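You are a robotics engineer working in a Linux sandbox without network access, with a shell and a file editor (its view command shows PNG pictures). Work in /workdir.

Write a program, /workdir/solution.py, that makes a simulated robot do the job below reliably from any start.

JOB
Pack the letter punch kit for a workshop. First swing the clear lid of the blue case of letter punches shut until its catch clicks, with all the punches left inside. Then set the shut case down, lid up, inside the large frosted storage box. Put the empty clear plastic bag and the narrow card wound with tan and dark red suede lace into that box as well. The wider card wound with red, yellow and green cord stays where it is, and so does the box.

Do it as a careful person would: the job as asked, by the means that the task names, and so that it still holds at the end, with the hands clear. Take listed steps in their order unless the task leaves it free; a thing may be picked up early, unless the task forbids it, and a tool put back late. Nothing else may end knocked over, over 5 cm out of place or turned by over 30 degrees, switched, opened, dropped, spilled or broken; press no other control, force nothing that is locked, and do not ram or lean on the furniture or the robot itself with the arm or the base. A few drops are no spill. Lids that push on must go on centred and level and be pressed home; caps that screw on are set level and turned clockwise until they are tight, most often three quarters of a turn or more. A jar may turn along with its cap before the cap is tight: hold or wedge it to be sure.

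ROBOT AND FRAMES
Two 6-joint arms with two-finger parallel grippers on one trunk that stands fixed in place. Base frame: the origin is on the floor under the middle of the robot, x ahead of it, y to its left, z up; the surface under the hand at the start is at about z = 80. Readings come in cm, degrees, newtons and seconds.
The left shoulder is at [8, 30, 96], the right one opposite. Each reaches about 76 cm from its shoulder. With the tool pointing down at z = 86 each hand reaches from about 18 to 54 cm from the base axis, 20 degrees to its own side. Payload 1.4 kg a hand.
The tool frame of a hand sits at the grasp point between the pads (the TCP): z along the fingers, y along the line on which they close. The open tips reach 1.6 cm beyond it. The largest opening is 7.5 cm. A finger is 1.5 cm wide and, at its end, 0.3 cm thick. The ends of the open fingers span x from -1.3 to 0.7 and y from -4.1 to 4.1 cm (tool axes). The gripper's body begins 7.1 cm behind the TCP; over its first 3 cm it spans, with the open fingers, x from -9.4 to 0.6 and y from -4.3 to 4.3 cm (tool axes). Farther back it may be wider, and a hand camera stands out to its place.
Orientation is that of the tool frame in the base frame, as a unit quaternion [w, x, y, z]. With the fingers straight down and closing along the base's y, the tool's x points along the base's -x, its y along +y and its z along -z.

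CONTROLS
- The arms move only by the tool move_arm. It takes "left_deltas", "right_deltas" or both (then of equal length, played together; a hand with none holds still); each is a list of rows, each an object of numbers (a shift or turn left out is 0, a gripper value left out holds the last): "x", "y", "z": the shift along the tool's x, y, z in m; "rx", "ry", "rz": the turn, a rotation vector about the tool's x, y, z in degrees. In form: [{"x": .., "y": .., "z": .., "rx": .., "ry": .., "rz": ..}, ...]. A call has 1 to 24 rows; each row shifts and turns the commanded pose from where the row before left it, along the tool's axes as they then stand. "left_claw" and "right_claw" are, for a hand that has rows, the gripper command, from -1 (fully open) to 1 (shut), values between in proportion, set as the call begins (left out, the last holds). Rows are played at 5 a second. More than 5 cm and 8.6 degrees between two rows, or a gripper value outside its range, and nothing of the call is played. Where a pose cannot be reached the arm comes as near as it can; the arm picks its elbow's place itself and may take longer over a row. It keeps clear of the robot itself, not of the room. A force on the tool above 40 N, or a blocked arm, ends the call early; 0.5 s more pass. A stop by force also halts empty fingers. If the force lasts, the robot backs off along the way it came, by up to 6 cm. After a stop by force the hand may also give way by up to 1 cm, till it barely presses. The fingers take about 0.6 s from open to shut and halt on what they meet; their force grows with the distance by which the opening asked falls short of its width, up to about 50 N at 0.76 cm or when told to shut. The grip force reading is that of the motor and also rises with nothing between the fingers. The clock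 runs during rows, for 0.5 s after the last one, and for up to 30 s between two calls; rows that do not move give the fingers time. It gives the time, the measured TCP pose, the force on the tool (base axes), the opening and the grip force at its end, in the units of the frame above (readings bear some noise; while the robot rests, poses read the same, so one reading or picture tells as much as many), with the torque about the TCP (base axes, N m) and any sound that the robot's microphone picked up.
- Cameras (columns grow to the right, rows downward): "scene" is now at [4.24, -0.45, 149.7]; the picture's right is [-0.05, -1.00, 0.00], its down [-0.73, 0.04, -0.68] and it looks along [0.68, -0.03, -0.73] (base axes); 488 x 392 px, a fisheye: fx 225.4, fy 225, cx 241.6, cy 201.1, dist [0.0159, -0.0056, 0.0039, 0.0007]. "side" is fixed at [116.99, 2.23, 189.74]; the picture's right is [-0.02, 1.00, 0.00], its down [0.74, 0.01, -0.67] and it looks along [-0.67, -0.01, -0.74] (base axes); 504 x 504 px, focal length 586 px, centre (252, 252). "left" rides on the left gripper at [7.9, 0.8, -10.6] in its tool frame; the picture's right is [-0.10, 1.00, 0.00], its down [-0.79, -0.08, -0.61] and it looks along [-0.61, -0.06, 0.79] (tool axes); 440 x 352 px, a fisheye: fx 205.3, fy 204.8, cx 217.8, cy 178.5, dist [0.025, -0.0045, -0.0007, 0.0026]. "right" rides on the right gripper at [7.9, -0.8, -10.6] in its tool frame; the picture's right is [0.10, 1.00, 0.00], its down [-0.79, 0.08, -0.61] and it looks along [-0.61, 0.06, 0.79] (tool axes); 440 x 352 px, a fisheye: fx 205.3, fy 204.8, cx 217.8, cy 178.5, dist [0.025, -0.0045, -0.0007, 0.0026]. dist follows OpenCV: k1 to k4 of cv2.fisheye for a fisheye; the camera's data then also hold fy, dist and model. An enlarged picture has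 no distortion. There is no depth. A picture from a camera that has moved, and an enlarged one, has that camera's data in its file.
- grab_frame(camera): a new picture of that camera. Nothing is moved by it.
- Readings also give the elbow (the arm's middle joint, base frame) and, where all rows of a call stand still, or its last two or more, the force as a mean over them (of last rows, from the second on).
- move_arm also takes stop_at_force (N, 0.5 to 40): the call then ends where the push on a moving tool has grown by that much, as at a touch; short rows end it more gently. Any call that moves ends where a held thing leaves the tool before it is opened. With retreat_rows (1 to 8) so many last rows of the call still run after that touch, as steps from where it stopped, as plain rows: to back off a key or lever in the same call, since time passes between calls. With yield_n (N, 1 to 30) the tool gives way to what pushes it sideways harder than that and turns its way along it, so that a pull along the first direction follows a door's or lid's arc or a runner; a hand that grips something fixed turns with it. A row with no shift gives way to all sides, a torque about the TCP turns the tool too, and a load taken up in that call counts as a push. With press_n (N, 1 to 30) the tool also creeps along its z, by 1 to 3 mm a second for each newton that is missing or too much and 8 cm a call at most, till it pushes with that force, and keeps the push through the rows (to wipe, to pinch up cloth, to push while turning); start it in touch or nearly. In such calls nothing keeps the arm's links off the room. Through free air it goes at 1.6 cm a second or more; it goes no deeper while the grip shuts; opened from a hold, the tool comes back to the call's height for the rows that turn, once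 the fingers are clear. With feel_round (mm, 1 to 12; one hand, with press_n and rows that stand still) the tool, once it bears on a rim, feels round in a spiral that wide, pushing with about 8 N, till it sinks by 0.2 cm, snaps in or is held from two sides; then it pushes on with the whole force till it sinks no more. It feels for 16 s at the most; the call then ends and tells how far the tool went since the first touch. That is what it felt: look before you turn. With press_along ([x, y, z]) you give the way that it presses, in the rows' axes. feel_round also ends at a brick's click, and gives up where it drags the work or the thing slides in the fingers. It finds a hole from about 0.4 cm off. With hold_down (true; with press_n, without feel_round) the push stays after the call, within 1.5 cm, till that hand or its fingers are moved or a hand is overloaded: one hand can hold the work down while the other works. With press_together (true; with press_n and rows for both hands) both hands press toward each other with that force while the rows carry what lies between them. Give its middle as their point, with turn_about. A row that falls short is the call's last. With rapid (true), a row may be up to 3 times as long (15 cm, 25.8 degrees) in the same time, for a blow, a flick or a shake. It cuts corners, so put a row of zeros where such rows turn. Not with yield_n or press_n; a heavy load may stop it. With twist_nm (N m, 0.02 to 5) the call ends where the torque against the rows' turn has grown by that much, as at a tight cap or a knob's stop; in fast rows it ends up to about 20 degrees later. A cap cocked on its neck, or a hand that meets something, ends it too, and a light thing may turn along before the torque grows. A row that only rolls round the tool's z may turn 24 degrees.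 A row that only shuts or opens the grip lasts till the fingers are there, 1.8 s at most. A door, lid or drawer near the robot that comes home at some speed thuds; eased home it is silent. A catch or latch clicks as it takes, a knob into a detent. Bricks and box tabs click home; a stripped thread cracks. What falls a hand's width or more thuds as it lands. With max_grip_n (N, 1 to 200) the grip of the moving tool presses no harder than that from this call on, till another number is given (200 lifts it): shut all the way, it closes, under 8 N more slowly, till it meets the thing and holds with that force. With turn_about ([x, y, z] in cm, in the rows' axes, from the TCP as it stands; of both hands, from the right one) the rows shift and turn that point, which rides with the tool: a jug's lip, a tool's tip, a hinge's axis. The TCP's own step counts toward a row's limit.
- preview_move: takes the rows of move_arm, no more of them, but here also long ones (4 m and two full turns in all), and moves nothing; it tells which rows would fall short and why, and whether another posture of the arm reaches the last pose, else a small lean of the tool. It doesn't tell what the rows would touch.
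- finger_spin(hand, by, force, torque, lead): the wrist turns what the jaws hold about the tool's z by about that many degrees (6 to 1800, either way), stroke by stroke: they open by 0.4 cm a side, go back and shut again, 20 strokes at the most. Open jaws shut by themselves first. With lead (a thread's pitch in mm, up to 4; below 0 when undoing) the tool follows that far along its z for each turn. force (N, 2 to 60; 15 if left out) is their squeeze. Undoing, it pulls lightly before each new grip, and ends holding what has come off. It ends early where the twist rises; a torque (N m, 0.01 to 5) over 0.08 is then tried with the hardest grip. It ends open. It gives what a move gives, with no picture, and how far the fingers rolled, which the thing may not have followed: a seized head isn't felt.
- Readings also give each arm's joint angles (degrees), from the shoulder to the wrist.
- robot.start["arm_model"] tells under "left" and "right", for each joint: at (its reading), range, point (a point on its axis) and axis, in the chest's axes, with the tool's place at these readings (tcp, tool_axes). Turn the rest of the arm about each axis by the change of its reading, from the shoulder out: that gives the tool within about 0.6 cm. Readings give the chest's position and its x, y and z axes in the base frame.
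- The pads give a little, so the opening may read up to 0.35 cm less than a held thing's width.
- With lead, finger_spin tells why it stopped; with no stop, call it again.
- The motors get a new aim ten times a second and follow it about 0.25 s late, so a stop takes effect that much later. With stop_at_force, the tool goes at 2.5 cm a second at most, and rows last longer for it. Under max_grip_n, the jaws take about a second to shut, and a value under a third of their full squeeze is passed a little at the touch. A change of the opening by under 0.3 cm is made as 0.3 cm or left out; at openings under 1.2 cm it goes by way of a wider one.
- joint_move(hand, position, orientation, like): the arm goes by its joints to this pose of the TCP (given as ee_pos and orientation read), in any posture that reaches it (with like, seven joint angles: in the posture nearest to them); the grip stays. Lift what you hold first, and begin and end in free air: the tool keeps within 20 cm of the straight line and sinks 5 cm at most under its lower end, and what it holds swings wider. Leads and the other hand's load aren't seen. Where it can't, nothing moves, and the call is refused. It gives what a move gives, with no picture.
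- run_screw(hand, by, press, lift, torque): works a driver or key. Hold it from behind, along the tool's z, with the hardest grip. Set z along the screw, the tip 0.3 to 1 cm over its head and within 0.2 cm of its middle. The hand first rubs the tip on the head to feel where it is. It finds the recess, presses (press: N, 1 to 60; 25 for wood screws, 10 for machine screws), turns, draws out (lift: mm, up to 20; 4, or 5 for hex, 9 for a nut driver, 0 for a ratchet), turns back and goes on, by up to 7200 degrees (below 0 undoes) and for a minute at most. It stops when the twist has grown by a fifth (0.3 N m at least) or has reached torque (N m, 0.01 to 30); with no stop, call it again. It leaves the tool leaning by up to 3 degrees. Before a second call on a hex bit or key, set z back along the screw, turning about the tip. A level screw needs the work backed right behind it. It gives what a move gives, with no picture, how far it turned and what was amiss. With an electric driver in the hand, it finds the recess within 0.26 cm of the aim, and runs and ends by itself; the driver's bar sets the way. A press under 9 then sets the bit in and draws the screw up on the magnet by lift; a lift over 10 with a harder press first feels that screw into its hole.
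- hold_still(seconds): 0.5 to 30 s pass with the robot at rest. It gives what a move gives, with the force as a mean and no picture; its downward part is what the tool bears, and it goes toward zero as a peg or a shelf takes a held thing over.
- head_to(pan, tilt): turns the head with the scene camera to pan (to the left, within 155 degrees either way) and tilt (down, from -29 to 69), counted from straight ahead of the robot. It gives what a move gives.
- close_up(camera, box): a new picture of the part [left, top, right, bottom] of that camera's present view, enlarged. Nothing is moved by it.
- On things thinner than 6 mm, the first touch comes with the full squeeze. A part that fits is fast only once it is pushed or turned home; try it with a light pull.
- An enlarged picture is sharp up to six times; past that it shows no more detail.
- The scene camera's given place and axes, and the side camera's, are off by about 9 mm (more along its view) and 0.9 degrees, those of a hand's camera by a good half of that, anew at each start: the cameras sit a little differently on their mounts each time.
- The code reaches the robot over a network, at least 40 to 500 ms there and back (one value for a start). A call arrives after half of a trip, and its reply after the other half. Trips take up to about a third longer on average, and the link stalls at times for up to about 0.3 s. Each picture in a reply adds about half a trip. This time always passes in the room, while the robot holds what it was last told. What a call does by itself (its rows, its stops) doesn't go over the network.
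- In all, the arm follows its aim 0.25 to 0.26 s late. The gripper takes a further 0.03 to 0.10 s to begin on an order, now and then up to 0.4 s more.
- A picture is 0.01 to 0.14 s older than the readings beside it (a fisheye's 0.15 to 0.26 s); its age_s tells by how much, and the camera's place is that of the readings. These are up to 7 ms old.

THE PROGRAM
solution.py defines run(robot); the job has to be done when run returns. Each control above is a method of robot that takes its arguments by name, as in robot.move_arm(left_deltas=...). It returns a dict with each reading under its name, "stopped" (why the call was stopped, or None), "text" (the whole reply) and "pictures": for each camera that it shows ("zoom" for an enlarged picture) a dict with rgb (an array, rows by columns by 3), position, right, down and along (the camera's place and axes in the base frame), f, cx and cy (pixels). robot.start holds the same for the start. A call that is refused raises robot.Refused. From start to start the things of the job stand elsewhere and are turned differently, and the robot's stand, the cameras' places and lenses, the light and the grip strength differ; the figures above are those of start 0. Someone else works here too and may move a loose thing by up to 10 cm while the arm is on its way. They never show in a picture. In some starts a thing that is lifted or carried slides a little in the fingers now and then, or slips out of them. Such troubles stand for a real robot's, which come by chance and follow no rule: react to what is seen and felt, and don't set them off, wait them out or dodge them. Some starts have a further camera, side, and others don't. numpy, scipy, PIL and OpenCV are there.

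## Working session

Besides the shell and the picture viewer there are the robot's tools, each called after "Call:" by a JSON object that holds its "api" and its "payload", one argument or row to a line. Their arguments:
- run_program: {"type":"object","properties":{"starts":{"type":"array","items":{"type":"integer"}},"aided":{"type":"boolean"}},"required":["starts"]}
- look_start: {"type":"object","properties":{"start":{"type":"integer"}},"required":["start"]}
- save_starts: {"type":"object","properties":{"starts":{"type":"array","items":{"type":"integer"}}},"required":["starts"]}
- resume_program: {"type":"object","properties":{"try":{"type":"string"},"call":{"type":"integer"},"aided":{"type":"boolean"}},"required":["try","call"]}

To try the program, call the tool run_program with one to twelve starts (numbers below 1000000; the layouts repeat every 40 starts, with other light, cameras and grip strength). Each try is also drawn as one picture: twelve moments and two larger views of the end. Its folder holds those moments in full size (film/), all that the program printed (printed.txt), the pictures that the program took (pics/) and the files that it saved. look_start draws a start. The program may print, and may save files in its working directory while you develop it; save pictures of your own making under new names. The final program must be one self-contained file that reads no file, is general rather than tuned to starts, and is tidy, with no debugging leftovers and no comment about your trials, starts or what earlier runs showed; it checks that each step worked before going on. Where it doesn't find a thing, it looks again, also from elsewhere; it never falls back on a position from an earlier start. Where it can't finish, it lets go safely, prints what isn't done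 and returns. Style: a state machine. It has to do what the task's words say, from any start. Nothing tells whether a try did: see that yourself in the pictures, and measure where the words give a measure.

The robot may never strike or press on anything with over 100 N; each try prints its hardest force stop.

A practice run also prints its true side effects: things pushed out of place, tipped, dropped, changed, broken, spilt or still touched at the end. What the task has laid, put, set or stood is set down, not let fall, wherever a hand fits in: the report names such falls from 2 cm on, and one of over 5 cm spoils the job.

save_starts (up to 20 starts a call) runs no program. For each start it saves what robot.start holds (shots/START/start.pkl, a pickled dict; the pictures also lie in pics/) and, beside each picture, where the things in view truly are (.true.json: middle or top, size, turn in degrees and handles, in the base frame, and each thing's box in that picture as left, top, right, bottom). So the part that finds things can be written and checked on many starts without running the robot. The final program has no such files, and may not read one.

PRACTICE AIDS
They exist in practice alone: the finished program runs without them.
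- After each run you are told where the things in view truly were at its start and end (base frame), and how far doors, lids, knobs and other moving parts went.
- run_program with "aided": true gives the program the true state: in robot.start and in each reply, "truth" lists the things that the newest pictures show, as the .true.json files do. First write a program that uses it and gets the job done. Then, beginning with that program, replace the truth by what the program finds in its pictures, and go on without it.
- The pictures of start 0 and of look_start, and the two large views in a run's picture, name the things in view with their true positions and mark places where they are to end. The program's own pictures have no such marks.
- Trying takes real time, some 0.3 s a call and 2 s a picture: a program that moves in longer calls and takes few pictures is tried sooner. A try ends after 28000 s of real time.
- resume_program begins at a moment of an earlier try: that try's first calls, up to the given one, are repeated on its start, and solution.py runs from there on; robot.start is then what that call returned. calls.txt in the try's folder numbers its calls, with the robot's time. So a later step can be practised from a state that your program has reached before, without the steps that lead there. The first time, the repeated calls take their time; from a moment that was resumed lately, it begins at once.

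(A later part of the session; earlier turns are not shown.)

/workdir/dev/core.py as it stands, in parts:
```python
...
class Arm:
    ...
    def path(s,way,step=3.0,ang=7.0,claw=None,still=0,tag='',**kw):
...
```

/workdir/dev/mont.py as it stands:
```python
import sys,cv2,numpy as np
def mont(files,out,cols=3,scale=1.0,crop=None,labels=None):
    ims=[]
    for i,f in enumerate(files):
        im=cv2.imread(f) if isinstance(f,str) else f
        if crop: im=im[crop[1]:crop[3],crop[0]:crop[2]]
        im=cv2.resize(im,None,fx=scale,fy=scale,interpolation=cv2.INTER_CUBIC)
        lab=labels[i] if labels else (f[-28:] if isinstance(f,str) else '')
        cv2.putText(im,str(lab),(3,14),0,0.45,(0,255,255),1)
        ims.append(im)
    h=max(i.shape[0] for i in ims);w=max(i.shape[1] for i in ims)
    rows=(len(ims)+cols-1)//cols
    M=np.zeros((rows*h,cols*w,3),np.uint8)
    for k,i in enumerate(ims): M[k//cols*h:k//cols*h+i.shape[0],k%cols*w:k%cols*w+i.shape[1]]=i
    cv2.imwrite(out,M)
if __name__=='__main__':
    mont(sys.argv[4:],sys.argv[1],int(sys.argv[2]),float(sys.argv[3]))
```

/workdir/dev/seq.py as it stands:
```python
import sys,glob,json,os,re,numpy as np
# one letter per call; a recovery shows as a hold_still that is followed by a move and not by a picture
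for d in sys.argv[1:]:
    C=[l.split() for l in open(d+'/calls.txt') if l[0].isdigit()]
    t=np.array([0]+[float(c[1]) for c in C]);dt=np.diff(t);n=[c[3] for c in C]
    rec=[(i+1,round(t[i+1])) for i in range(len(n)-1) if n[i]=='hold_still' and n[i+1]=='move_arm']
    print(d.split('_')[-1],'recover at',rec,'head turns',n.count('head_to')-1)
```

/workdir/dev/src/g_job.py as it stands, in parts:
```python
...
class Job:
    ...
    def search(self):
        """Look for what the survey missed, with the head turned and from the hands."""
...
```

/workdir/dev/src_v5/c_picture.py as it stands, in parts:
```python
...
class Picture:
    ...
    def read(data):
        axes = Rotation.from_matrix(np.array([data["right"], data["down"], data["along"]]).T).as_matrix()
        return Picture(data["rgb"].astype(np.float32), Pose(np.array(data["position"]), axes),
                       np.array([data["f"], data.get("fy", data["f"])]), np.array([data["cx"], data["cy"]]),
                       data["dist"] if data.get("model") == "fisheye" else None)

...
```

```bash
cd /workdir; cat > dev/around.py <<'E'
import sys,glob,cv2,os
sys.path.insert(0,'dev')
from mont import mont
ims=[];labs=[]
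for s,n in ((188,195),(189,257),(191,104),(193,120)):
    d=f'runs/028_start{s}'
    C=[l.split() for l in open(d+'/calls.txt') if l[0].isdigit()]
    print(s,' '.join(f'{c[0]}:{c[3][:4]}' for c in C[n-13:n+10]))
    pc=[int(c[0]) for c in C if c[3] in('grab_frame','close_up')]
    F=[f for f in sorted(glob.glob(d+'/pics/*.png')) if not os.path.basename(f).startswith('000')]
    assert len(F)==len(pc),(len(F),len(pc))
    i=max(k for k,c in enumerate(pc) if c<n)
    prev=max(k for k in range(i) if 'scene' in F[k])
    for k in (prev,i,i+1):
        im=cv2.imread(F[k])
        if 'scene' in F[k]: im=im[90:290,70:440]
        ims.append(cv2.resize(im,(440,int(440*im.shape[0]/im.shape[1])))[:260]);labs.append(f'{s} call {pc[k]}')
mont(ims,'view/a.png',3,1.0,labels=labs)
E
python3 dev/around.py
```

```text
188 183:clos 184:move 185:hold 186:clos 187:move 188:move 189:move 190:move 191:move 192:move 193:move 194:move 195:hold 196:move 197:move 198:move 199:move 200:grab 201:clos 202:clos 203:clos 204:move 205:move
189 245:move 246:hold 247:clos 248:move 249:hold 250:clos 251:move 252:move 253:move 254:move 255:move 256:move 257:hold 258:move 259:move 260:move 261:move 262:grab 263:clos 264:clos 265:clos 266:move 267:move
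191 92:move 93:move 94:grab 95:clos 96:clos 97:clos 98:grab 99:move 100:move 101:move 102:hold 103:grab 104:hold 105:move 106:move 107:grab 108:clos 109:clos 110:clos 111:grab 112:move 113:move 114:move
193 108:move 109:move 110:move 111:move 112:move 113:move 114:move 115:move 116:move 117:move 118:move 119:hold 120:hold 121:move 122:move 123:move 124:move 125:grab 126:clos 127:clos 128:clos 129:grab 130:move
```

View /workdir/view/a.png

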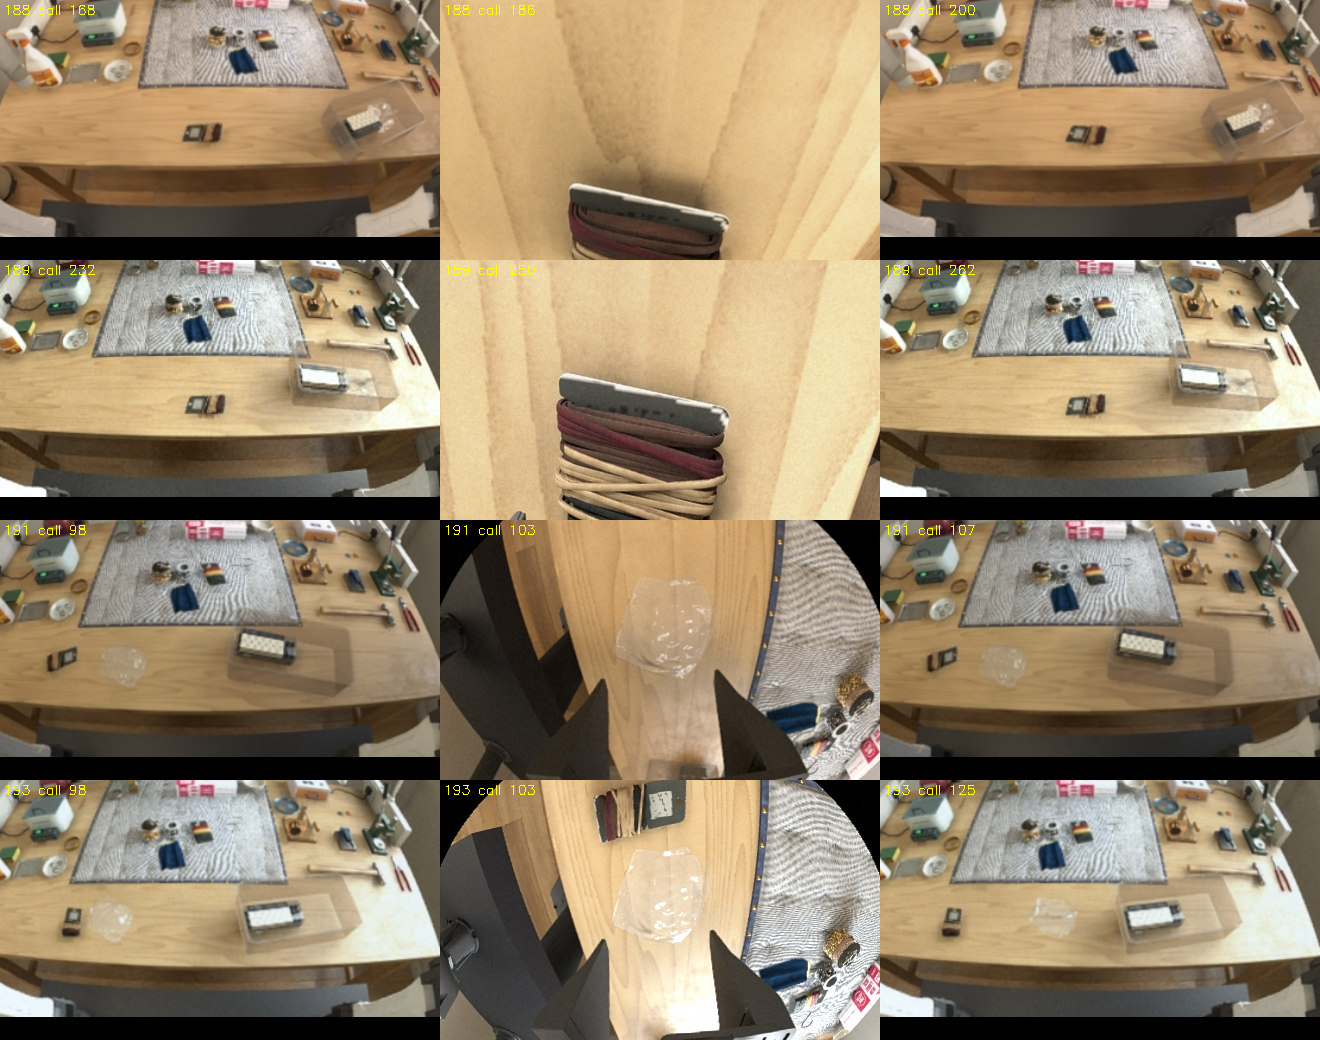

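```bash
cd /workdir; cat > dev/t_bw.py <<'E'
import re,glob,numpy as np
rows=[];empty=[]
for d in sorted(glob.glob('runs/02[2-7]_*')):
    try: L=open(d+'/log.txt').read().split('\n')
    except: continue
    kind=st=None;cur=None
    for l in L:
        if l.startswith('=='):
            w=l.split();prev=st;st=w[1]
            if st=='APPROACH': kind=w[2]
            if st=='LIFT' and kind=='bag': cur=[]
            if st in('RELEASE','RECOVER') and cur is not None: rows.append((d[5:],st+'@'+prev,cur));cur=None
        m=re.search(r' w=(\S+) g=(\S+) ?(.*)',l)
        if m and cur is not None: cur.append((float(m[1]),float(m[2])))
        if m and st=='SHUT_LID' and float(m[1])<1: empty.append((float(m[1]),float(m[2])))
e=np.array(empty);print('empty',len(e),np.unique(e[:,0],return_counts=True),np.percentile(e[:,1],[0,5,50,95,100]))
print(len(rows))
for r in sorted(rows,key=lambda r:min(w for w,g in r[2]))[:22]: print(r[0],r[1],[w for w,g in r[2]],r[2][-1][1])
print(np.percentile([np.median([w for w,g in r[2]]) for r in rows],[0,5,10,25,50,75,100]))
E
python3 dev/t_bw.py; sed -n 104,124p runs/028_start193/calls.txt | tr '\n' ';'
```

```text
empty 853 (array([0.]), array([853])) [28.1  34.76 40.   45.04 46.6 ]
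124
023_start133 RELEASE@SET_DOWN [0.16, 0.16, 0.14, 0.14, 0.14, 0.14, 0.14, 0.14, 0.14] 59.1
027_start179 RELEASE@SET_DOWN [0.14, 0.14, 0.14, 0.14, 0.14, 0.14, 0.14, 0.14] 59.1
027_start181 RELEASE@SET_DOWN [0.14, 0.14, 0.14, 0.14, 0.14, 0.14, 0.14, 0.14] 50.2
022_start129 RELEASE@SET_DOWN [0.15, 0.15, 0.15, 0.15, 0.15, 0.15, 0.15] 51.1
022_start131 RELEASE@SET_DOWN [0.15, 0.15, 0.15, 0.15, 0.15, 0.15, 0.15, 0.15, 0.15] 54.9
023_start136 RELEASE@SET_DOWN [0.15, 0.15, 0.15, 0.15, 0.15, 0.15, 0.15] 57.4
023_start136 RELEASE@SET_DOWN [0.15, 0.15, 0.15, 0.15, 0.15, 0.15, 0.15, 0.15] 57.2
024_start143 RELEASE@SET_DOWN [0.15, 0.15, 0.15, 0.15, 0.15, 0.15, 0.15, 0.15] 52.6
024_start147 RELEASE@SET_DOWN [0.15, 0.15, 0.15, 0.15, 0.15, 0.15, 0.15] 49.9
024_start147 RELEASE@SET_DOWN [0.15, 0.15, 0.15, 0.15, 0.15, 0.15, 0.15, 0.15] 49.8
024_start152 RELEASE@SET_DOWN [0.15, 0.17, 0.17, 0.17, 0.17, 0.17, 0.17] 58.7
025_start158 RELEASE@SET_DOWN [0.15, 0.15, 0.15, 0.15, 0.15, 0.15, 0.15, 0.15] 59.7
025_start160 RELEASE@SET_DOWN [0.15, 0.15, 0.15, 0.15, 0.15, 0.15, 0.15, 0.15] 12.4
025_start160 RELEASE@SET_DOWN [0.15, 0.15, 0.15, 0.15, 0.15, 0.15, 0.15, 0.15] 38.1
026_start158 RELEASE@SET_DOWN [0.15, 0.15, 0.15, 0.15, 0.15, 0.15, 0.15, 0.15, 0.15] 59.9
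026_start173 RELEASE@SET_DOWN [0.15, 0.15, 0.15, 0.15, 0.15, 0.15, 0.15, 0.15] 59.4
026_start173 RELEASE@SET_DOWN [0.15, 0.15, 0.15, 0.15, 0.15, 0.15, 0.15] 59.3
027_start124 RELEASE@SET_DOWN [0.15, 0.15, 0.15, 0.15, 0.15, 0.15, 0.15] 56.9
027_start176 RELEASE@SET_DOWN [0.15, 0.15, 0.15, 0.15, 0.15, 0.15, 0.15] 56.7
022_start112 RELEASE@SET_DOWN [0.16, 0.16, 0.16, 0.16, 0.16, 0.16, 0.16, 0.16] 60.6
022_start112 RELEASE@SET_DOWN [0.16, 0.16, 0.16, 0.16, 0.16, 0.16, 0.16] 60.2
022_start125 RELEASE@SET_DOWN [0.16, 0.16, 0.16, 0.16, 0.16, 0.16, 0.16] 59.2
[0.14 0.15 0.15 0.16 0.17 0.18 0.23]
104 203.7 s move_arm;105 205.3 s move_arm;106 206.8 s move_arm;107 208.3 s move_arm;108 209.8 s move_arm;109 211.3 s move_arm;110 213.1 s move_arm;111 214.6 s move_arm;112 216.1 s move_arm;113 222.8 s move_arm;114 226.3 s move_arm;115 227.4 s move_arm;116 229.9 s move_arm;117 233.9 s move_arm;118 235.4 s move_arm;119 237.1 s hold_still;120 238.8 s hold_still;121 241.1 s move_arm;122 243.3 s move_arm;123 247.2 s move_arm;124 251.1 s move_arm;
```

```bash
cd /workdir; cat >> dev/t_bw.py <<'E'
print('--- by least force')
for r in sorted(rows,key=lambda r:min(g for w,g in r[2]))[:14]: print(r[0],r[1],r[2])
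E
python3 dev/t_bw.py | sed -n '/--- by/,$p' | cut -c1-200; echo; for d in 027_start183 026_start173 027_start177; do grep -B4 -A3 "== RECOVER" runs/$d/log.txt | sed -E 's/lag=.*\] F=/F=/' | cut -c1-220 | tail -9; echo; done; sed -n 99,124p runs/028_start193/calls.txt | awk '{printf "%s:%s:%.1f ", $1,$4,$2-p; p=$2}'
```

```text
--- by least force
024_start153 RECOVER@CARRY [(0.2, 2.1), (0.2, 0.5)]
023_start137 RECOVER@LIFT [(0.17, 2.0), (0.17, 1.1)]
027_start183 RECOVER@LIFT [(0.18, 1.3), (0.18, 1.5)]
026_start173 RECOVER@LIFT [(0.18, 1.7)]
023_start139 RELEASE@SET_DOWN [(0.17, 3.8), (0.17, 3.6), (0.17, 4.2), (0.17, 4.0), (0.17, 4.0), (0.17, 4.0), (0.17, 3.9), (0.17, 3.9), (0.17, 4.2)]
026_start166 RELEASE@SET_DOWN [(0.2, 8.0), (0.2, 7.5), (0.2, 8.0), (0.2, 7.5), (0.2, 7.4), (0.2, 7.8), (0.2, 8.1), (0.2, 7.2)]
025_start156 RELEASE@SET_DOWN [(0.17, 8.1), (0.17, 7.8), (0.17, 7.6), (0.17, 7.9), (0.17, 7.9), (0.17, 8.1), (0.17, 8.3), (0.17, 8.1), (0.17, 8.3)]
026_start158 RELEASE@SET_DOWN [(0.22, 8.3), (0.22, 8.5), (0.22, 8.5), (0.22, 8.6), (0.22, 7.7), (0.22, 7.6), (0.22, 8.3), (0.22, 8.1)]
027_start177 RELEASE@SET_DOWN [(0.2, 9.2), (0.2, 8.6), (0.2, 8.5), (0.2, 9.0), (0.2, 9.2), (0.2, 8.5), (0.2, 8.6), (0.2, 8.6)]
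027_start174 RELEASE@SET_DOWN [(0.21, 9.3), (0.21, 9.1), (0.21, 9.0), (0.21, 9.0), (0.21, 9.0), (0.21, 9.1), (0.21, 9.2), (0.21, 9.4)]
024_start150 RELEASE@SET_DOWN [(0.21, 9.5), (0.21, 9.7), (0.21, 9.9), (0.21, 9.8), (0.21, 9.2), (0.21, 9.5), (0.21, 9.4), (0.21, 9.5)]
024_start145 RELEASE@SET_DOWN [(0.23, 10.8), (0.23, 11.1), (0.23, 10.5), (0.23, 10.6), (0.23, 10.9), (0.23, 9.7), (0.23, 10.5)]
027_start179 RELEASE@SET_DOWN [(0.21, 10.9), (0.21, 10.4), (0.21, 10.9), (0.21, 10.6), (0.21, 11.2), (0.21, 10.8), (0.21, 10.5), (0.21, 11.0), (0.21, 10.5)]
025_start160 RELEASE@SET_DOWN [(0.15, 12.2), (0.15, 12.2), (0.15, 11.6), (0.15, 12.6), (0.15, 11.9), (0.15, 12.0), (0.15, 12.1), (0.15, 12.4)]

   > grasped [-0.07 -0.09  1.88]
== LIFT
[173] t=346.8 left rows=14 p=[41.76, 28.84, 99.45] F=[-0.3, 0.0, -3.7] w=0.18 g=1.3  
[174] t=348.0 left rows=2 p=[41.67, 28.89, 100.03] F=[0.8, 0.0, -1.9] w=0.18 g=1.5  
== RECOVER
[176] t=352.0 left rows=6 p=[41.69, 28.89, 100.06] F=[0.7, 0.3, -1.6] w=3.98 g=0.0  
== SURVEY
[177] t=356.1 left rows=16 p=[29.78, 30.46, 99.03] F=[2.3, -0.5, 1.2] w=3.98 g=0.1  

[170] t=345.6 left rows=6 p=[37.0, 28.41, 81.96] F=[-0.6, 0.2, 0.4] w=0.18 g=1.8  
   > grasped [-0.06 -0.2   1.96]
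== LIFT
[171] t=349.2 left rows=14 p=[36.62, 28.51, 99.81] F=[-1.4, -0.9, -1.9] w=0.18 g=1.7  
== RECOVER
[173] t=353.5 left rows=6 p=[36.63, 28.54, 99.92] F=[-0.9, -0.2, -1.9] w=4.0 g=0.1  
== SURVEY
[174] t=357.6 left rows=16 p=[30.09, 30.81, 99.12] F=[3.3, -0.7, 2.4] w=4.0 g=0.1  

--
[246] t=508.5 left rows=2 p=[39.89, 43.9, 97.37] F=[-1.0, 0.8, -2.1] w=5.93 g=11.9  
== CARRY
[247] t=512.1 left rows=14 p=[47.96, 25.99, 98.26] F=[-5.1, 2.0, -1.3] w=5.93 g=12.3  
[248] t=516.0 left rows=14 p=[45.42, 1.27, 98.38] F=[-2.4, 2.8, -1.3] w=3.67 g=0.0 stopped in row 13 (left hand): the held thing left the tool; the commanded pose is now the measured one ['heard: thud', 'stopped in row 1
== RECOVER
[250] t=520.2 left rows=6 p=[45.42, 1.32, 98.5] F=[-0.2, 0.6, -0.5] w=4.02 g=0.0  
== SURVEY
[251] t=524.9 left rows=19 p=[27.59, 19.39, 98.98] F=[-0.1, -1.0, -0.4] w=4.02 g=0.0  

99:move_arm:192.3 100:move_arm:3.7 101:move_arm:3.7 102:hold_still:1.4 103:grab_frame:0.2 104:move_arm:2.4 105:move_arm:1.6 106:move_arm:1.5 107:move_arm:1.5 108:move_arm:1.5 109:move_arm:1.5 110:move_arm:1.8 111:move_arm:1.5 112:move_arm:1.5 113:move_arm:6.7 114:move_arm:3.5 115:move_arm:1.1 116:move_arm:2.5 117:move_arm:4.0 118:move_arm:1.5 119:hold_still:1.7 120:hold_still:1.7 121:move_arm:2.3 122:move_arm:2.2 123:move_arm:3.9 124:move_arm:3.9 
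```

```bash
cd /workdir
cat > dev/t_rec.py <<'E'
import re,glob,sys
for d in sorted(glob.glob(sys.argv[1] if len(sys.argv)>1 else 'runs/02[3-7]_*')):
    try: L=open(d+'/log.txt').read().split('\n')
    except: continue
    kind=st=last=None
    for i,l in enumerate(L):
        if l.startswith('=='):
            w=l.split();prev=st;st=w[1]
            if st=='APPROACH': kind=w[2]
            if st=='RECOVER' and prev in('LIFT','CARRY','SET_DOWN','GRASP'):
                z=re.search(r'p=\[\S+ \S+ (\S+)\]',last)[1];m=re.search(r' w=(\S+) g=(\S+) ?(.*)',last)
                print(d[5:],kind,prev,'z',z,'w',m[1],'g',m[2],'LEFT' if 'left the tool' in last else m[3][:50],'thud' if 'thud' in last else '')
        if re.search(r' w=(\S+) g=',l): last=l
E
python3 dev/t_rec.py; cat >> dev/t_bw.py <<'E'
print('--- hist',np.histogram([r[2][-1][1] for r in rows],[0,2,5,10,15,20,30,40,50,70]))
E
python3 dev/t_bw.py | tail -2; for d in 026_start173 023_start139 027_start183; do grep -B12 "^== LIFT" runs/$d/log.txt | grep -B3 "w=0\.[12]" | grep "w=" | sed -E 's/lag=.*\] F=/F=/' | cut -c1-120; echo; done
```

```text
023_start127 case LIFT z 93.54 w 0.0 g 39.2 LEFT 
023_start133 case LIFT z 97.69 w 0.0 g 44.9 LEFT thud
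023_start135 card GRASP z 81.79 w 7.48 g 0.1   
023_start135 card GRASP z 81.7 w 7.48 g 0.2   
023_start135 card GRASP z 81.71 w 7.48 g 0.0   
023_start135 card GRASP z 81.67 w 7.48 g 0.3   
023_start135 card GRASP z 81.8 w 7.48 g 0.1   
023_start135 card GRASP z 81.76 w 7.48 g 0.1   
023_start135 card GRASP z 81.75 w 7.48 g 0.1   
023_start135 card GRASP z 81.8 w 7.48 g 0.0   
023_start135 card GRASP z 81.66 w 7.48 g 0.2   
023_start135 card GRASP z 81.82 w 7.48 g 0.2   
023_start135 card GRASP z 82.25 w 7.48 g 0.0   
023_start137 bag LIFT z 99.92 w 0.17 g 1.1   
023_start141 case LIFT z 99.01 w 0.0 g 38.5 LEFT thud
023_start141 case LIFT z 93.14 w 0.0 g 36.5 LEFT 
024_start135 card LIFT z 89.71 w 3.33 g 0.1 LEFT 
024_start149 card LIFT z 90.03 w 4.57 g 0.0 LEFT 
024_start153 bag CARRY z 100.18 w 0.2 g 0.5   
025_start158 card LIFT z 92.42 w 3.74 g 0.1 LEFT 
026_start158 case LIFT z 91.92 w 0.0 g 45.7 LEFT 
026_start170 case LIFT z 99.24 w 0.0 g 40.7 LEFT thud
026_start173 bag LIFT z 99.81 w 0.18 g 1.7   
026_start174 case SET_DOWN z 86.46 w 7.1 g 50.4   
026_start174 case SET_DOWN z 86.46 w 7.1 g 50.2   
027_start175 case LIFT z 96.02 w 0.0 g 41.3 LEFT 
027_start176 card LIFT z 93.9 w 3.21 g 0.0 LEFT 
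027_start177 case LIFT z 99.71 w 0.0 g 38.9 LEFT thud
027_start177 card CARRY z 98.38 w 3.67 g 0.0 LEFT thud
027_start179 case LIFT z 92.43 w 0.0 g 45.6 LEFT 
027_start182 case LIFT z 93.5 w 0.0 g 43.6 LEFT 
027_start182 card LIFT z 91.95 w 3.96 g 0.1 LEFT 
027_start183 bag LIFT z 100.03 w 0.18 g 1.5   
025_start160 RELEASE@SET_DOWN [(0.15, 12.2), (0.15, 12.2), (0.15, 11.6), (0.15, 12.6), (0.15, 11.9), (0.15, 12.0), (0.15, 12.1), (0.15, 12.4)]
--- hist (array([ 4,  1,  6,  6,  9,  4,  2,  8, 84]), array([ 0,  2,  5, 10, 15, 20, 30, 40, 50, 70]))
[167] t=335.4 left rows=4 p=[37.08, 28.62, 84.42] F=[0.4, 0.3, 2.1] w=7.51 g=0.0  
[168] t=337.0 left rows=4 p=[37.16, 28.62, 83.3] F=[-0.6, 1.0, 1.5] w=7.51 g=0.1  
[169] t=338.7 left rows=4 p=[37.07, 28.61, 82.13] F=[0.5, 1.2, 2.2] w=7.51 g=0.1  
[170] t=345.6 left rows=6 p=[37.0, 28.41, 81.96] F=[-0.6, 0.2, 0.4] w=0.18 g=1.8  
[192] t=395.5 left rows=4 p=[38.4, 27.82, 84.35] F=[0.4, 0.5, 2.2] w=7.47 g=0.0  
[193] t=397.2 left rows=4 p=[38.24, 27.8, 83.11] F=[-0.8, 0.3, 2.2] w=7.47 g=0.1  
[194] t=398.9 left rows=4 p=[38.36, 27.77, 82.12] F=[0.8, 0.7, 2.0] w=7.47 g=0.0  
[195] t=401.8 left rows=6 p=[38.28, 27.64, 81.83] F=[-0.9, -0.1, 1.5] w=0.15 g=59.5  
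[229] t=480.8 right rows=4 p=[34.8, 7.44, 83.55] F=[-1.0, 0.0, 2.4] w=7.51 g=0.0  
[230] t=482.5 right rows=4 p=[34.72, 7.49, 82.48] F=[-0.7, 0.4, 1.9] w=7.51 g=0.0  
[231] t=484.0 right rows=3 p=[34.84, 7.57, 82.23] F=[-0.5, -0.4, 1.7] w=7.51 g=0.0  
[232] t=487.6 right rows=6 p=[35.01, 7.52, 82.17] F=[-0.4, -0.2, 3.1] w=0.15 g=59.2  

[115] t=210.8 left rows=4 p=[42.27, 22.44, 83.43] F=[-0.9, 0.0, 1.4] w=7.49 g=0.0  
[116] t=212.2 left rows=4 p=[42.22, 22.46, 82.28] F=[0.2, 0.7, 1.6] w=7.49 g=0.0  
[117] t=213.4 left rows=3 p=[42.27, 22.43, 81.97] F=[-0.1, 0.4, 1.6] w=7.49 g=0.1  
[118] t=220.1 left rows=6 p=[42.24, 22.46, 81.93] F=[-0.9, 0.4, 1.6] w=0.17 g=3.9  
[155] t=295.9 right rows=4 p=[39.46, 3.51, 82.51] F=[0.7, -0.3, 0.8] w=7.5 g=0.1  
[156] t=297.3 right rows=4 p=[39.49, 3.61, 82.28] F=[1.5, 1.1, 3.0] w=7.5 g=0.1  
[157] t=298.7 right rows=4 p=[39.51, 3.62, 82.25] F=[2.8, 4.1, 4.4] w=7.49 g=0.1  
[158] t=305.4 right rows=6 p=[39.68, 3.76, 82.15] F=[-0.4, 0.4, 3.5] w=0.21 g=11.9  

[169] t=333.3 left rows=4 p=[42.2, 28.92, 83.4] F=[0.4, 0.1, 1.8] w=7.51 g=0.0  
[170] t=334.9 left rows=4 p=[42.22, 28.88, 82.3] F=[-0.1, 0.3, 2.0] w=7.51 g=0.1  
[171] t=336.3 left rows=3 p=[42.09, 28.91, 82.0] F=[0.6, -0.2, 1.2] w=7.51 g=0.1  
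[172] t=343.1 left rows=6 p=[42.03, 28.85, 81.88] F=[-1.4, 0.8, 1.2] w=0.18 g=1.5  
[196] t=395.2 left rows=4 p=[44.1, 27.89, 83.52] F=[0.0, -0.2, 1.3] w=7.49 g=0.1  
[197] t=396.8 left rows=4 p=[44.16, 27.87, 82.39] F=[-1.0, 0.9, 1.8] w=7.49 g=0.0  
[198] t=398.2 left rows=3 p=[44.16, 27.87, 82.11] F=[0.6, 0.5, 1.1] w=7.49 g=0.1  
[199] t=400.6 left rows=6 p=[44.06, 27.79, 81.82] F=[-1.6, 1.0, 1.4] w=0.16 g=52.8  
[233] t=476.7 right rows=4 p=[38.79, 10.97, 84.25] F=[0.1, -0.3, 2.7] w=7.51 g=0.0  
[234] t=478.4 right rows=4 p=[38.88, 11.02, 83.08] F=[-3.4, -4.7, 2.5] w=7.51 g=0.0  
[235] t=480.0 right rows=4 p=[38.85, 11.09, 82.03] F=[0.3, 0.5, 0.8] w=7.51 g=0.0  
[236] t=483.6 right rows=6 p=[38.96, 11.23, 81.98] F=[-1.5, -2.0, 1.7] w=0.16 g=52.9  
```

```bash
cd /workdir; md5sum solution.py; cat dev/src/b_arm.py
```

```text
79b0dab8c3201b270f32c7af546aea6c  solution.py


# ---------------------------------------------------------------- arms

class Kinematics:
    """A base turn, three parallel pitch joints, a side swing and a roll."""

    def __init__(self, model, chest):
        used = [i for i, axis in enumerate(model["axis"]) if any(axis)]
        self.at = np.array(model["at"])[used]
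        self.low, self.high = np.array(model["range"])[used].T
        self.points = np.array(model["point"])[used] + chest
        self.axes = np.array(model["axis"])[used]
        self.axes /= np.linalg.norm(self.axes, axis=1, keepdims=True)
        self.tool = Pose(np.array(model["tcp"]) + chest,
                         Rotation.from_matrix(np.array(model["tool_axes"]).T).as_matrix())
        self.base = self.points[0]
        wrist = self.points[5] + self.axes[5] * ((self.points[4] - self.points[5]) @ self.axes[5])
        self.wrist = self.tool.inverse()(wrist)
        bearing, *_, centre = self._split(self.tool.p, self.tool.R)
        outward = heading(np.degrees(bearing))
        shoulder, elbow, joint = [(q - self.base) @ outward + 1j * q[2] for q in self.points[1:4]]
        self.shoulder = shoulder
        self.lengths = np.abs([elbow - shoulder, joint - elbow, centre - joint])
        self.signs = np.sign([self.axes[0, 2], 1, 1, 1, self.axes[4] @ outward,
                              self.axes[5] @ self.tool.R[:, 2]])
        self.offsets = self.at - self.signs * self._angles(self.tool.p, self.tool.R)

    def _split(self, p, R):
        wrist = p + R @ self.wrist - self.base * [1, 1, 0]
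        bearing = np.arctan2(wrist[..., 1], wrist[..., 0])
        c, s = np.cos(bearing)[..., None], np.sin(bearing)[..., None]
        out, side = c * R[..., 0, :] + s * R[..., 1, :], c * R[..., 1, :] - s * R[..., 0, :]
        hand = np.arctan2(R[..., 2, 2], out[..., 2])
        hand = np.where(hand > np.pi / 2, hand - 2 * np.pi, hand)
        centre = np.hypot(wrist[..., 0], wrist[..., 1]) + 1j * wrist[..., 2]
        return bearing, hand, np.arcsin(np.clip(side[..., 2], -1, 1)), np.arctan2(side[..., 0], side[..., 1]), centre

    def _angles(self, p, R):
        bearing, hand, swing, roll, centre = self._split(p, R)
        upper, fore, last = self.lengths
        span = centre - last * np.exp(1j * hand) - self.shoulder
        cosine = (np.abs(span) ** 2 - upper ** 2 - fore ** 2) / (2 * upper * fore)
        bend = np.arccos(np.clip(cosine, -1, 1))
        lift = np.angle(span) + np.arctan2(fore * np.sin(bend), upper + fore * np.cos(bend))
        return np.degrees(np.stack([bearing, -lift, bend, lift - bend - hand, swing, roll], -1))

    def joints(self, p, R):
        return self.offsets + self.signs * self._angles(p, R)

    def margin(self, p, R):
        """Degrees that the joint nearest to a limit has left; the way to a stretched elbow counts alike."""
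        angles = self._angles(p, R)
        joints = self.offsets + self.signs * angles
        upper, fore, _ = self.lengths
        slack = upper + fore - np.abs(upper + fore * np.exp(1j * np.radians(angles[..., 2])))
        return np.minimum(np.minimum(joints - self.low, self.high - joints).min(-1), 2.5 * slack - 2)

    def pose(self, joints):
        chain = Pose(np.zeros(3))
        for axis, point, angle in zip(self.axes, self.points, joints - self.at):
            turn = rot(axis * angle)
            chain = chain @ Pose(point - turn @ point, turn)
        return chain @ self.tool

    def leaned(self, pose, angle):
        """The pose with the fingers tipped away from the arm's base."""
        return pose.moved(0.0, angle * heading(azimuth(pose.p - self.base) - 90))

    def least_lean(self, pose, room):
        """The smallest lean that leaves the joints so much room, or else the best one."""
        angles = np.arange(-30.0, 61.0)
        turns = rot(angles[:, None] * heading(azimuth(pose.p - self.base) - 90))
        return angles[np.argmax(np.minimum(self.margin(pose.p, turns @ pose.R), room) - 0.03 * np.abs(angles))]

    def within_reach(self, pose):
        """The pose, rolled and leaned no more than it takes to keep the joints off their limits."""
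        roll = self.joints(pose.p, pose.R)[5]
        excess = roll - np.clip(roll, self.low[5] + 3, self.high[5] - 3)
        pose = Pose(pose.p, pose.R @ rot(-self.signs[5] * excess * UP))
        return self.leaned(pose, self.least_lean(pose, 1.5))


class Link:
    """The robot's controls together with the latest readings."""

    def __init__(self, robot):
        self.robot = robot
        self.readings = robot.start
        self.clicks = 0

    def call(self, control, **arguments):
        reply = getattr(self.robot, control)(**arguments)
        if "clock" in reply:
            self.readings = reply
            self.clicks += any(line.startswith("heard") and "click" in line
                               for line in reply["text"].splitlines())
        return reply

    def picture(self, camera, box=None):
        if box is None:
            return Picture.read(self.call("grab_frame", camera=camera)["pictures"][camera])
        return Picture.read(self.call("close_up", camera=camera, box=box)["pictures"]["zoom"])


class Hand:
    """An arm, with its aim: the commanded pose, which the soft arm follows only roughly."""

    def __init__(self, link, side):
        self.link, self.side = link, side
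        self.sign = 1 if side == "left" else -1
        self.arm = Kinematics(link.readings["arm_model"][side], np.array(link.readings["chest position"]))
        self.aim = self.pose
        self.droop = np.zeros((2, 3))
        self.parked = False
        self.shut = False
        self.settled = True

    @property
    def pose(self):
        w, x, y, z = self.link.readings[self.side + "_orientation"]
        return Pose(np.array(self.link.readings[self.side + "_ee_pos"]),
                    Rotation.from_quat([x, y, z, w]).as_matrix())

    @property
    def width(self):
        return self.link.readings[self.side + "_width"]

    @property
    def loaded(self):
        return self.shut and self.width > 0.05 and self.link.readings[self.side + "_finger_force"] > 2.0

    def overlook(self, point, R):
        """A pose at travelling height, facing as R does, from which the camera looks steeply down on a point."""
        yaw = azimuth(np.cross(R[:, 1], UP))
        down = Pose(point - 2 * heading(yaw), tool_axes(yaw))
        options = []
        for lean in range(-30, 60, 3):
            R = self.arm.leaned(down, lean).R
            pose = Pose(down.p + R[:, 2] * (TRAVEL_Z - point[2]) / R[2, 2], R)
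            options.append((min(self.arm.margin(pose.p, R), 6.0) - 0.03 * abs(lean), pose))
        return max(options, key=lambda option: option[0])[1]

    def tucked(self, bearing):
        """A pose close to the shoulder, in which the arm can turn without sweeping the bench."""
        return Pose(self.arm.base * [1, 1, 0] + 24 * heading(bearing) + 99 * UP, tool_axes(bearing))

    def _play(self, poses, still, **options):
        rows, way = [], [self.aim, *poses]
        for step in (a.inverse() @ b for a, b in zip(way, poses)):
            rows.append(dict(zip(("x", "y", "z", "rx", "ry", "rz"), map(float, [*step.p / 100, *rotvec(step.R)]))))
        reply = self.link.call("move_arm", **{self.side + "_deltas": rows + [{}] * still}, **options)
        finished = not reply["stopped"] and "out of reach" not in reply["text"]
        self.aim = way[-1] if finished else self.pose
        self.settled = False
        return finished

    def settle(self):
        """Wait till the arm has stopped swaying."""
        for _ in range(8):
            if not self.settled:
                before = self.pose.p
                self.link.call("hold_still", seconds=0.6)
                self.settled = np.linalg.norm(self.pose.p - before) < 0.08
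        self.settled = True

    def follow(self, poses, speed=4.0, still=0, **options):
        """Go through the poses, easing in and out; speed is in cm a row. False if stopped."""
        way = [self.aim, *map(self.arm.within_reach, poses)]
        bends = np.abs(np.diff([self.arm.joints(pose.p, pose.R)[1:3] for pose in way], axis=0)).max(1)
        costs = [max(np.linalg.norm(b.p - a.p) / speed, bend / (1.3 * speed),
                     np.linalg.norm(rotvec(b.R @ a.R.T)) / min(7.5, 3.5 * speed), 1e-6)
                 for a, b, bend in zip(way, way[1:], bends)]
        marks = np.r_[0.0, np.cumsum(costs)]
        calls = int(np.ceil(marks[-1] / 18))
        count = int(np.ceil(marks[-1] / calls + 1.6))
        pace = np.minimum(1.0, 0.4 * np.minimum(np.arange(1, count + 1), np.arange(count, 0, -1)))
        for call in range(calls):
            places = np.interp((call + np.cumsum(pace) / pace.sum()) * marks[-1] / calls, marks, range(len(way)))
            legs = np.minimum(places.astype(int), len(way) - 2)
            steps = [way[i].toward(way[i + 1], place - i) for i, place in zip(legs, places)]
            if not self._play(steps, still, **options):
                return False
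        return True

    def grip(self, opening, force=200):
        claw = float(np.clip(1 - opening / 3.75, -1, 1))
        self._play([], 6, **{self.side + "_claw": claw, "max_grip_n": force})
        self.shut = opening == 0

    def column(self, start, height):
        """Poses straight up from start, leaning just as much as the reach needs."""
        poses, lean = [], 0.0
        for z in np.linspace(start.p[2], height, int(abs(height - start.p[2]) / 1.5) + 2)[1:]:
            pose = Pose(np.r_[start.p[:2], z], start.R)
            lean = max(lean, self.arm.least_lean(pose, 4.0), key=abs)
            poses.append(self.arm.leaned(pose, lean))
        return poses

    def rise(self, height, **options):
        return self.aim.p[2] > height - 0.3 or self.follow(self.column(self.aim, height), **options)

    def swing(self, start, goal):
        """Poses from start to goal by the joints, never sagging between the two."""
        first, last = (self.arm.joints(pose.p, pose.R) for pose in (start, goal))
        poses = []
        for share in np.linspace(0, 1, 12)[1:-1]:
            pose = self.arm.pose(first + share * (last - first))
            pose.p[2] = start.p[2] + share * (goal.p[2] - start.p[2])
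            poses.append(pose)
        return poses + [goal]

    def corner(self, pose):
        """The tucked pose by way of which the hand goes between its parking place and a pose over the bench."""
        return self.tucked(min(self.sign * azimuth(pose.p - self.arm.base), 30.0) * self.sign)

    def travel(self, *goals):
        """Go through poses at travelling height."""
        if not self.rise(TRAVEL_Z, speed=2.5):
            return False
        way = [self.aim, *([self.corner(goals[0])] if self.parked else []), *goals]
        self.parked = False
        return self.follow([pose for a, b in zip(way, way[1:]) for pose in self.swing(a, b)], still=1)

    def come_down(self, goal, speed):
        """Go on at the present height till over the goal, and from there straight down to it."""
        column = self.column(goal, self.aim.p[2])
        return self.follow(self.swing(self.aim, column[-1]) + column[-2::-1] + [goal], speed=speed, still=1)

    def park(self):
        """Fold the arm away beside the robot. There it hardly droops, so its pose also tells its aim."""
        for _ in range(3):
            if not self.parked:
                self.parked = self.travel(self.corner(self.aim), self.tucked(95.0 * self.sign))
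                self.parked &= bool(np.linalg.norm(self.pose.p - self.aim.p) < 5.0)
                self.aim = self.pose

    def creep(self, shift):
        return self.follow([self.aim.moved(shift)], speed=1.2, still=1)

    def nudge(self, goal, gain=1.0):
        """Go to goal, allowing for a running mean of how far the soft arm rests from its aim."""
        pose = self.pose
        self.droop += gain * (np.array([pose.p - self.aim.p, rotvec(pose.R @ self.aim.R.T)]) - self.droop)
        self.droop = np.clip(self.droop, -MOST_DROOP, MOST_DROOP)
        return self.follow([goal.moved(*-self.droop)], speed=1.5, still=1)

    @property
    def lag(self):
        """How far the hand stands above its aim: it grows as the hand comes to bear on something."""
        return self.pose.p[2] - self.aim.p[2]

    def lower(self, goal):
        """Sink to a point in short steps, or till the hand comes to bear; gives the height that is left."""
        free = max(self.lag, 0.0)
        for _ in range(int((self.pose.p[2] - goal[2]) / 1.1) + 3):
            miss = goal - self.pose.p
            if miss[2] > -0.25 or self.lag > free + 1.3:
                break
            if not self.creep(np.r_[0.5 * miss[:2], max(miss[2], -1.1)]):
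                break
        return self.pose.p[2] - goal[2]

    def touch_down(self, lowest):
        """Sink till the hand stands still and bears a little on what is under it, but not below lowest."""
        while self.pose.p[2] > lowest:
            before = self.pose.p[2]
            if not self.creep(-0.7 * UP) or self.lag > (0.9 if before - self.pose.p[2] < 0.2 else 2.2):
                break
```

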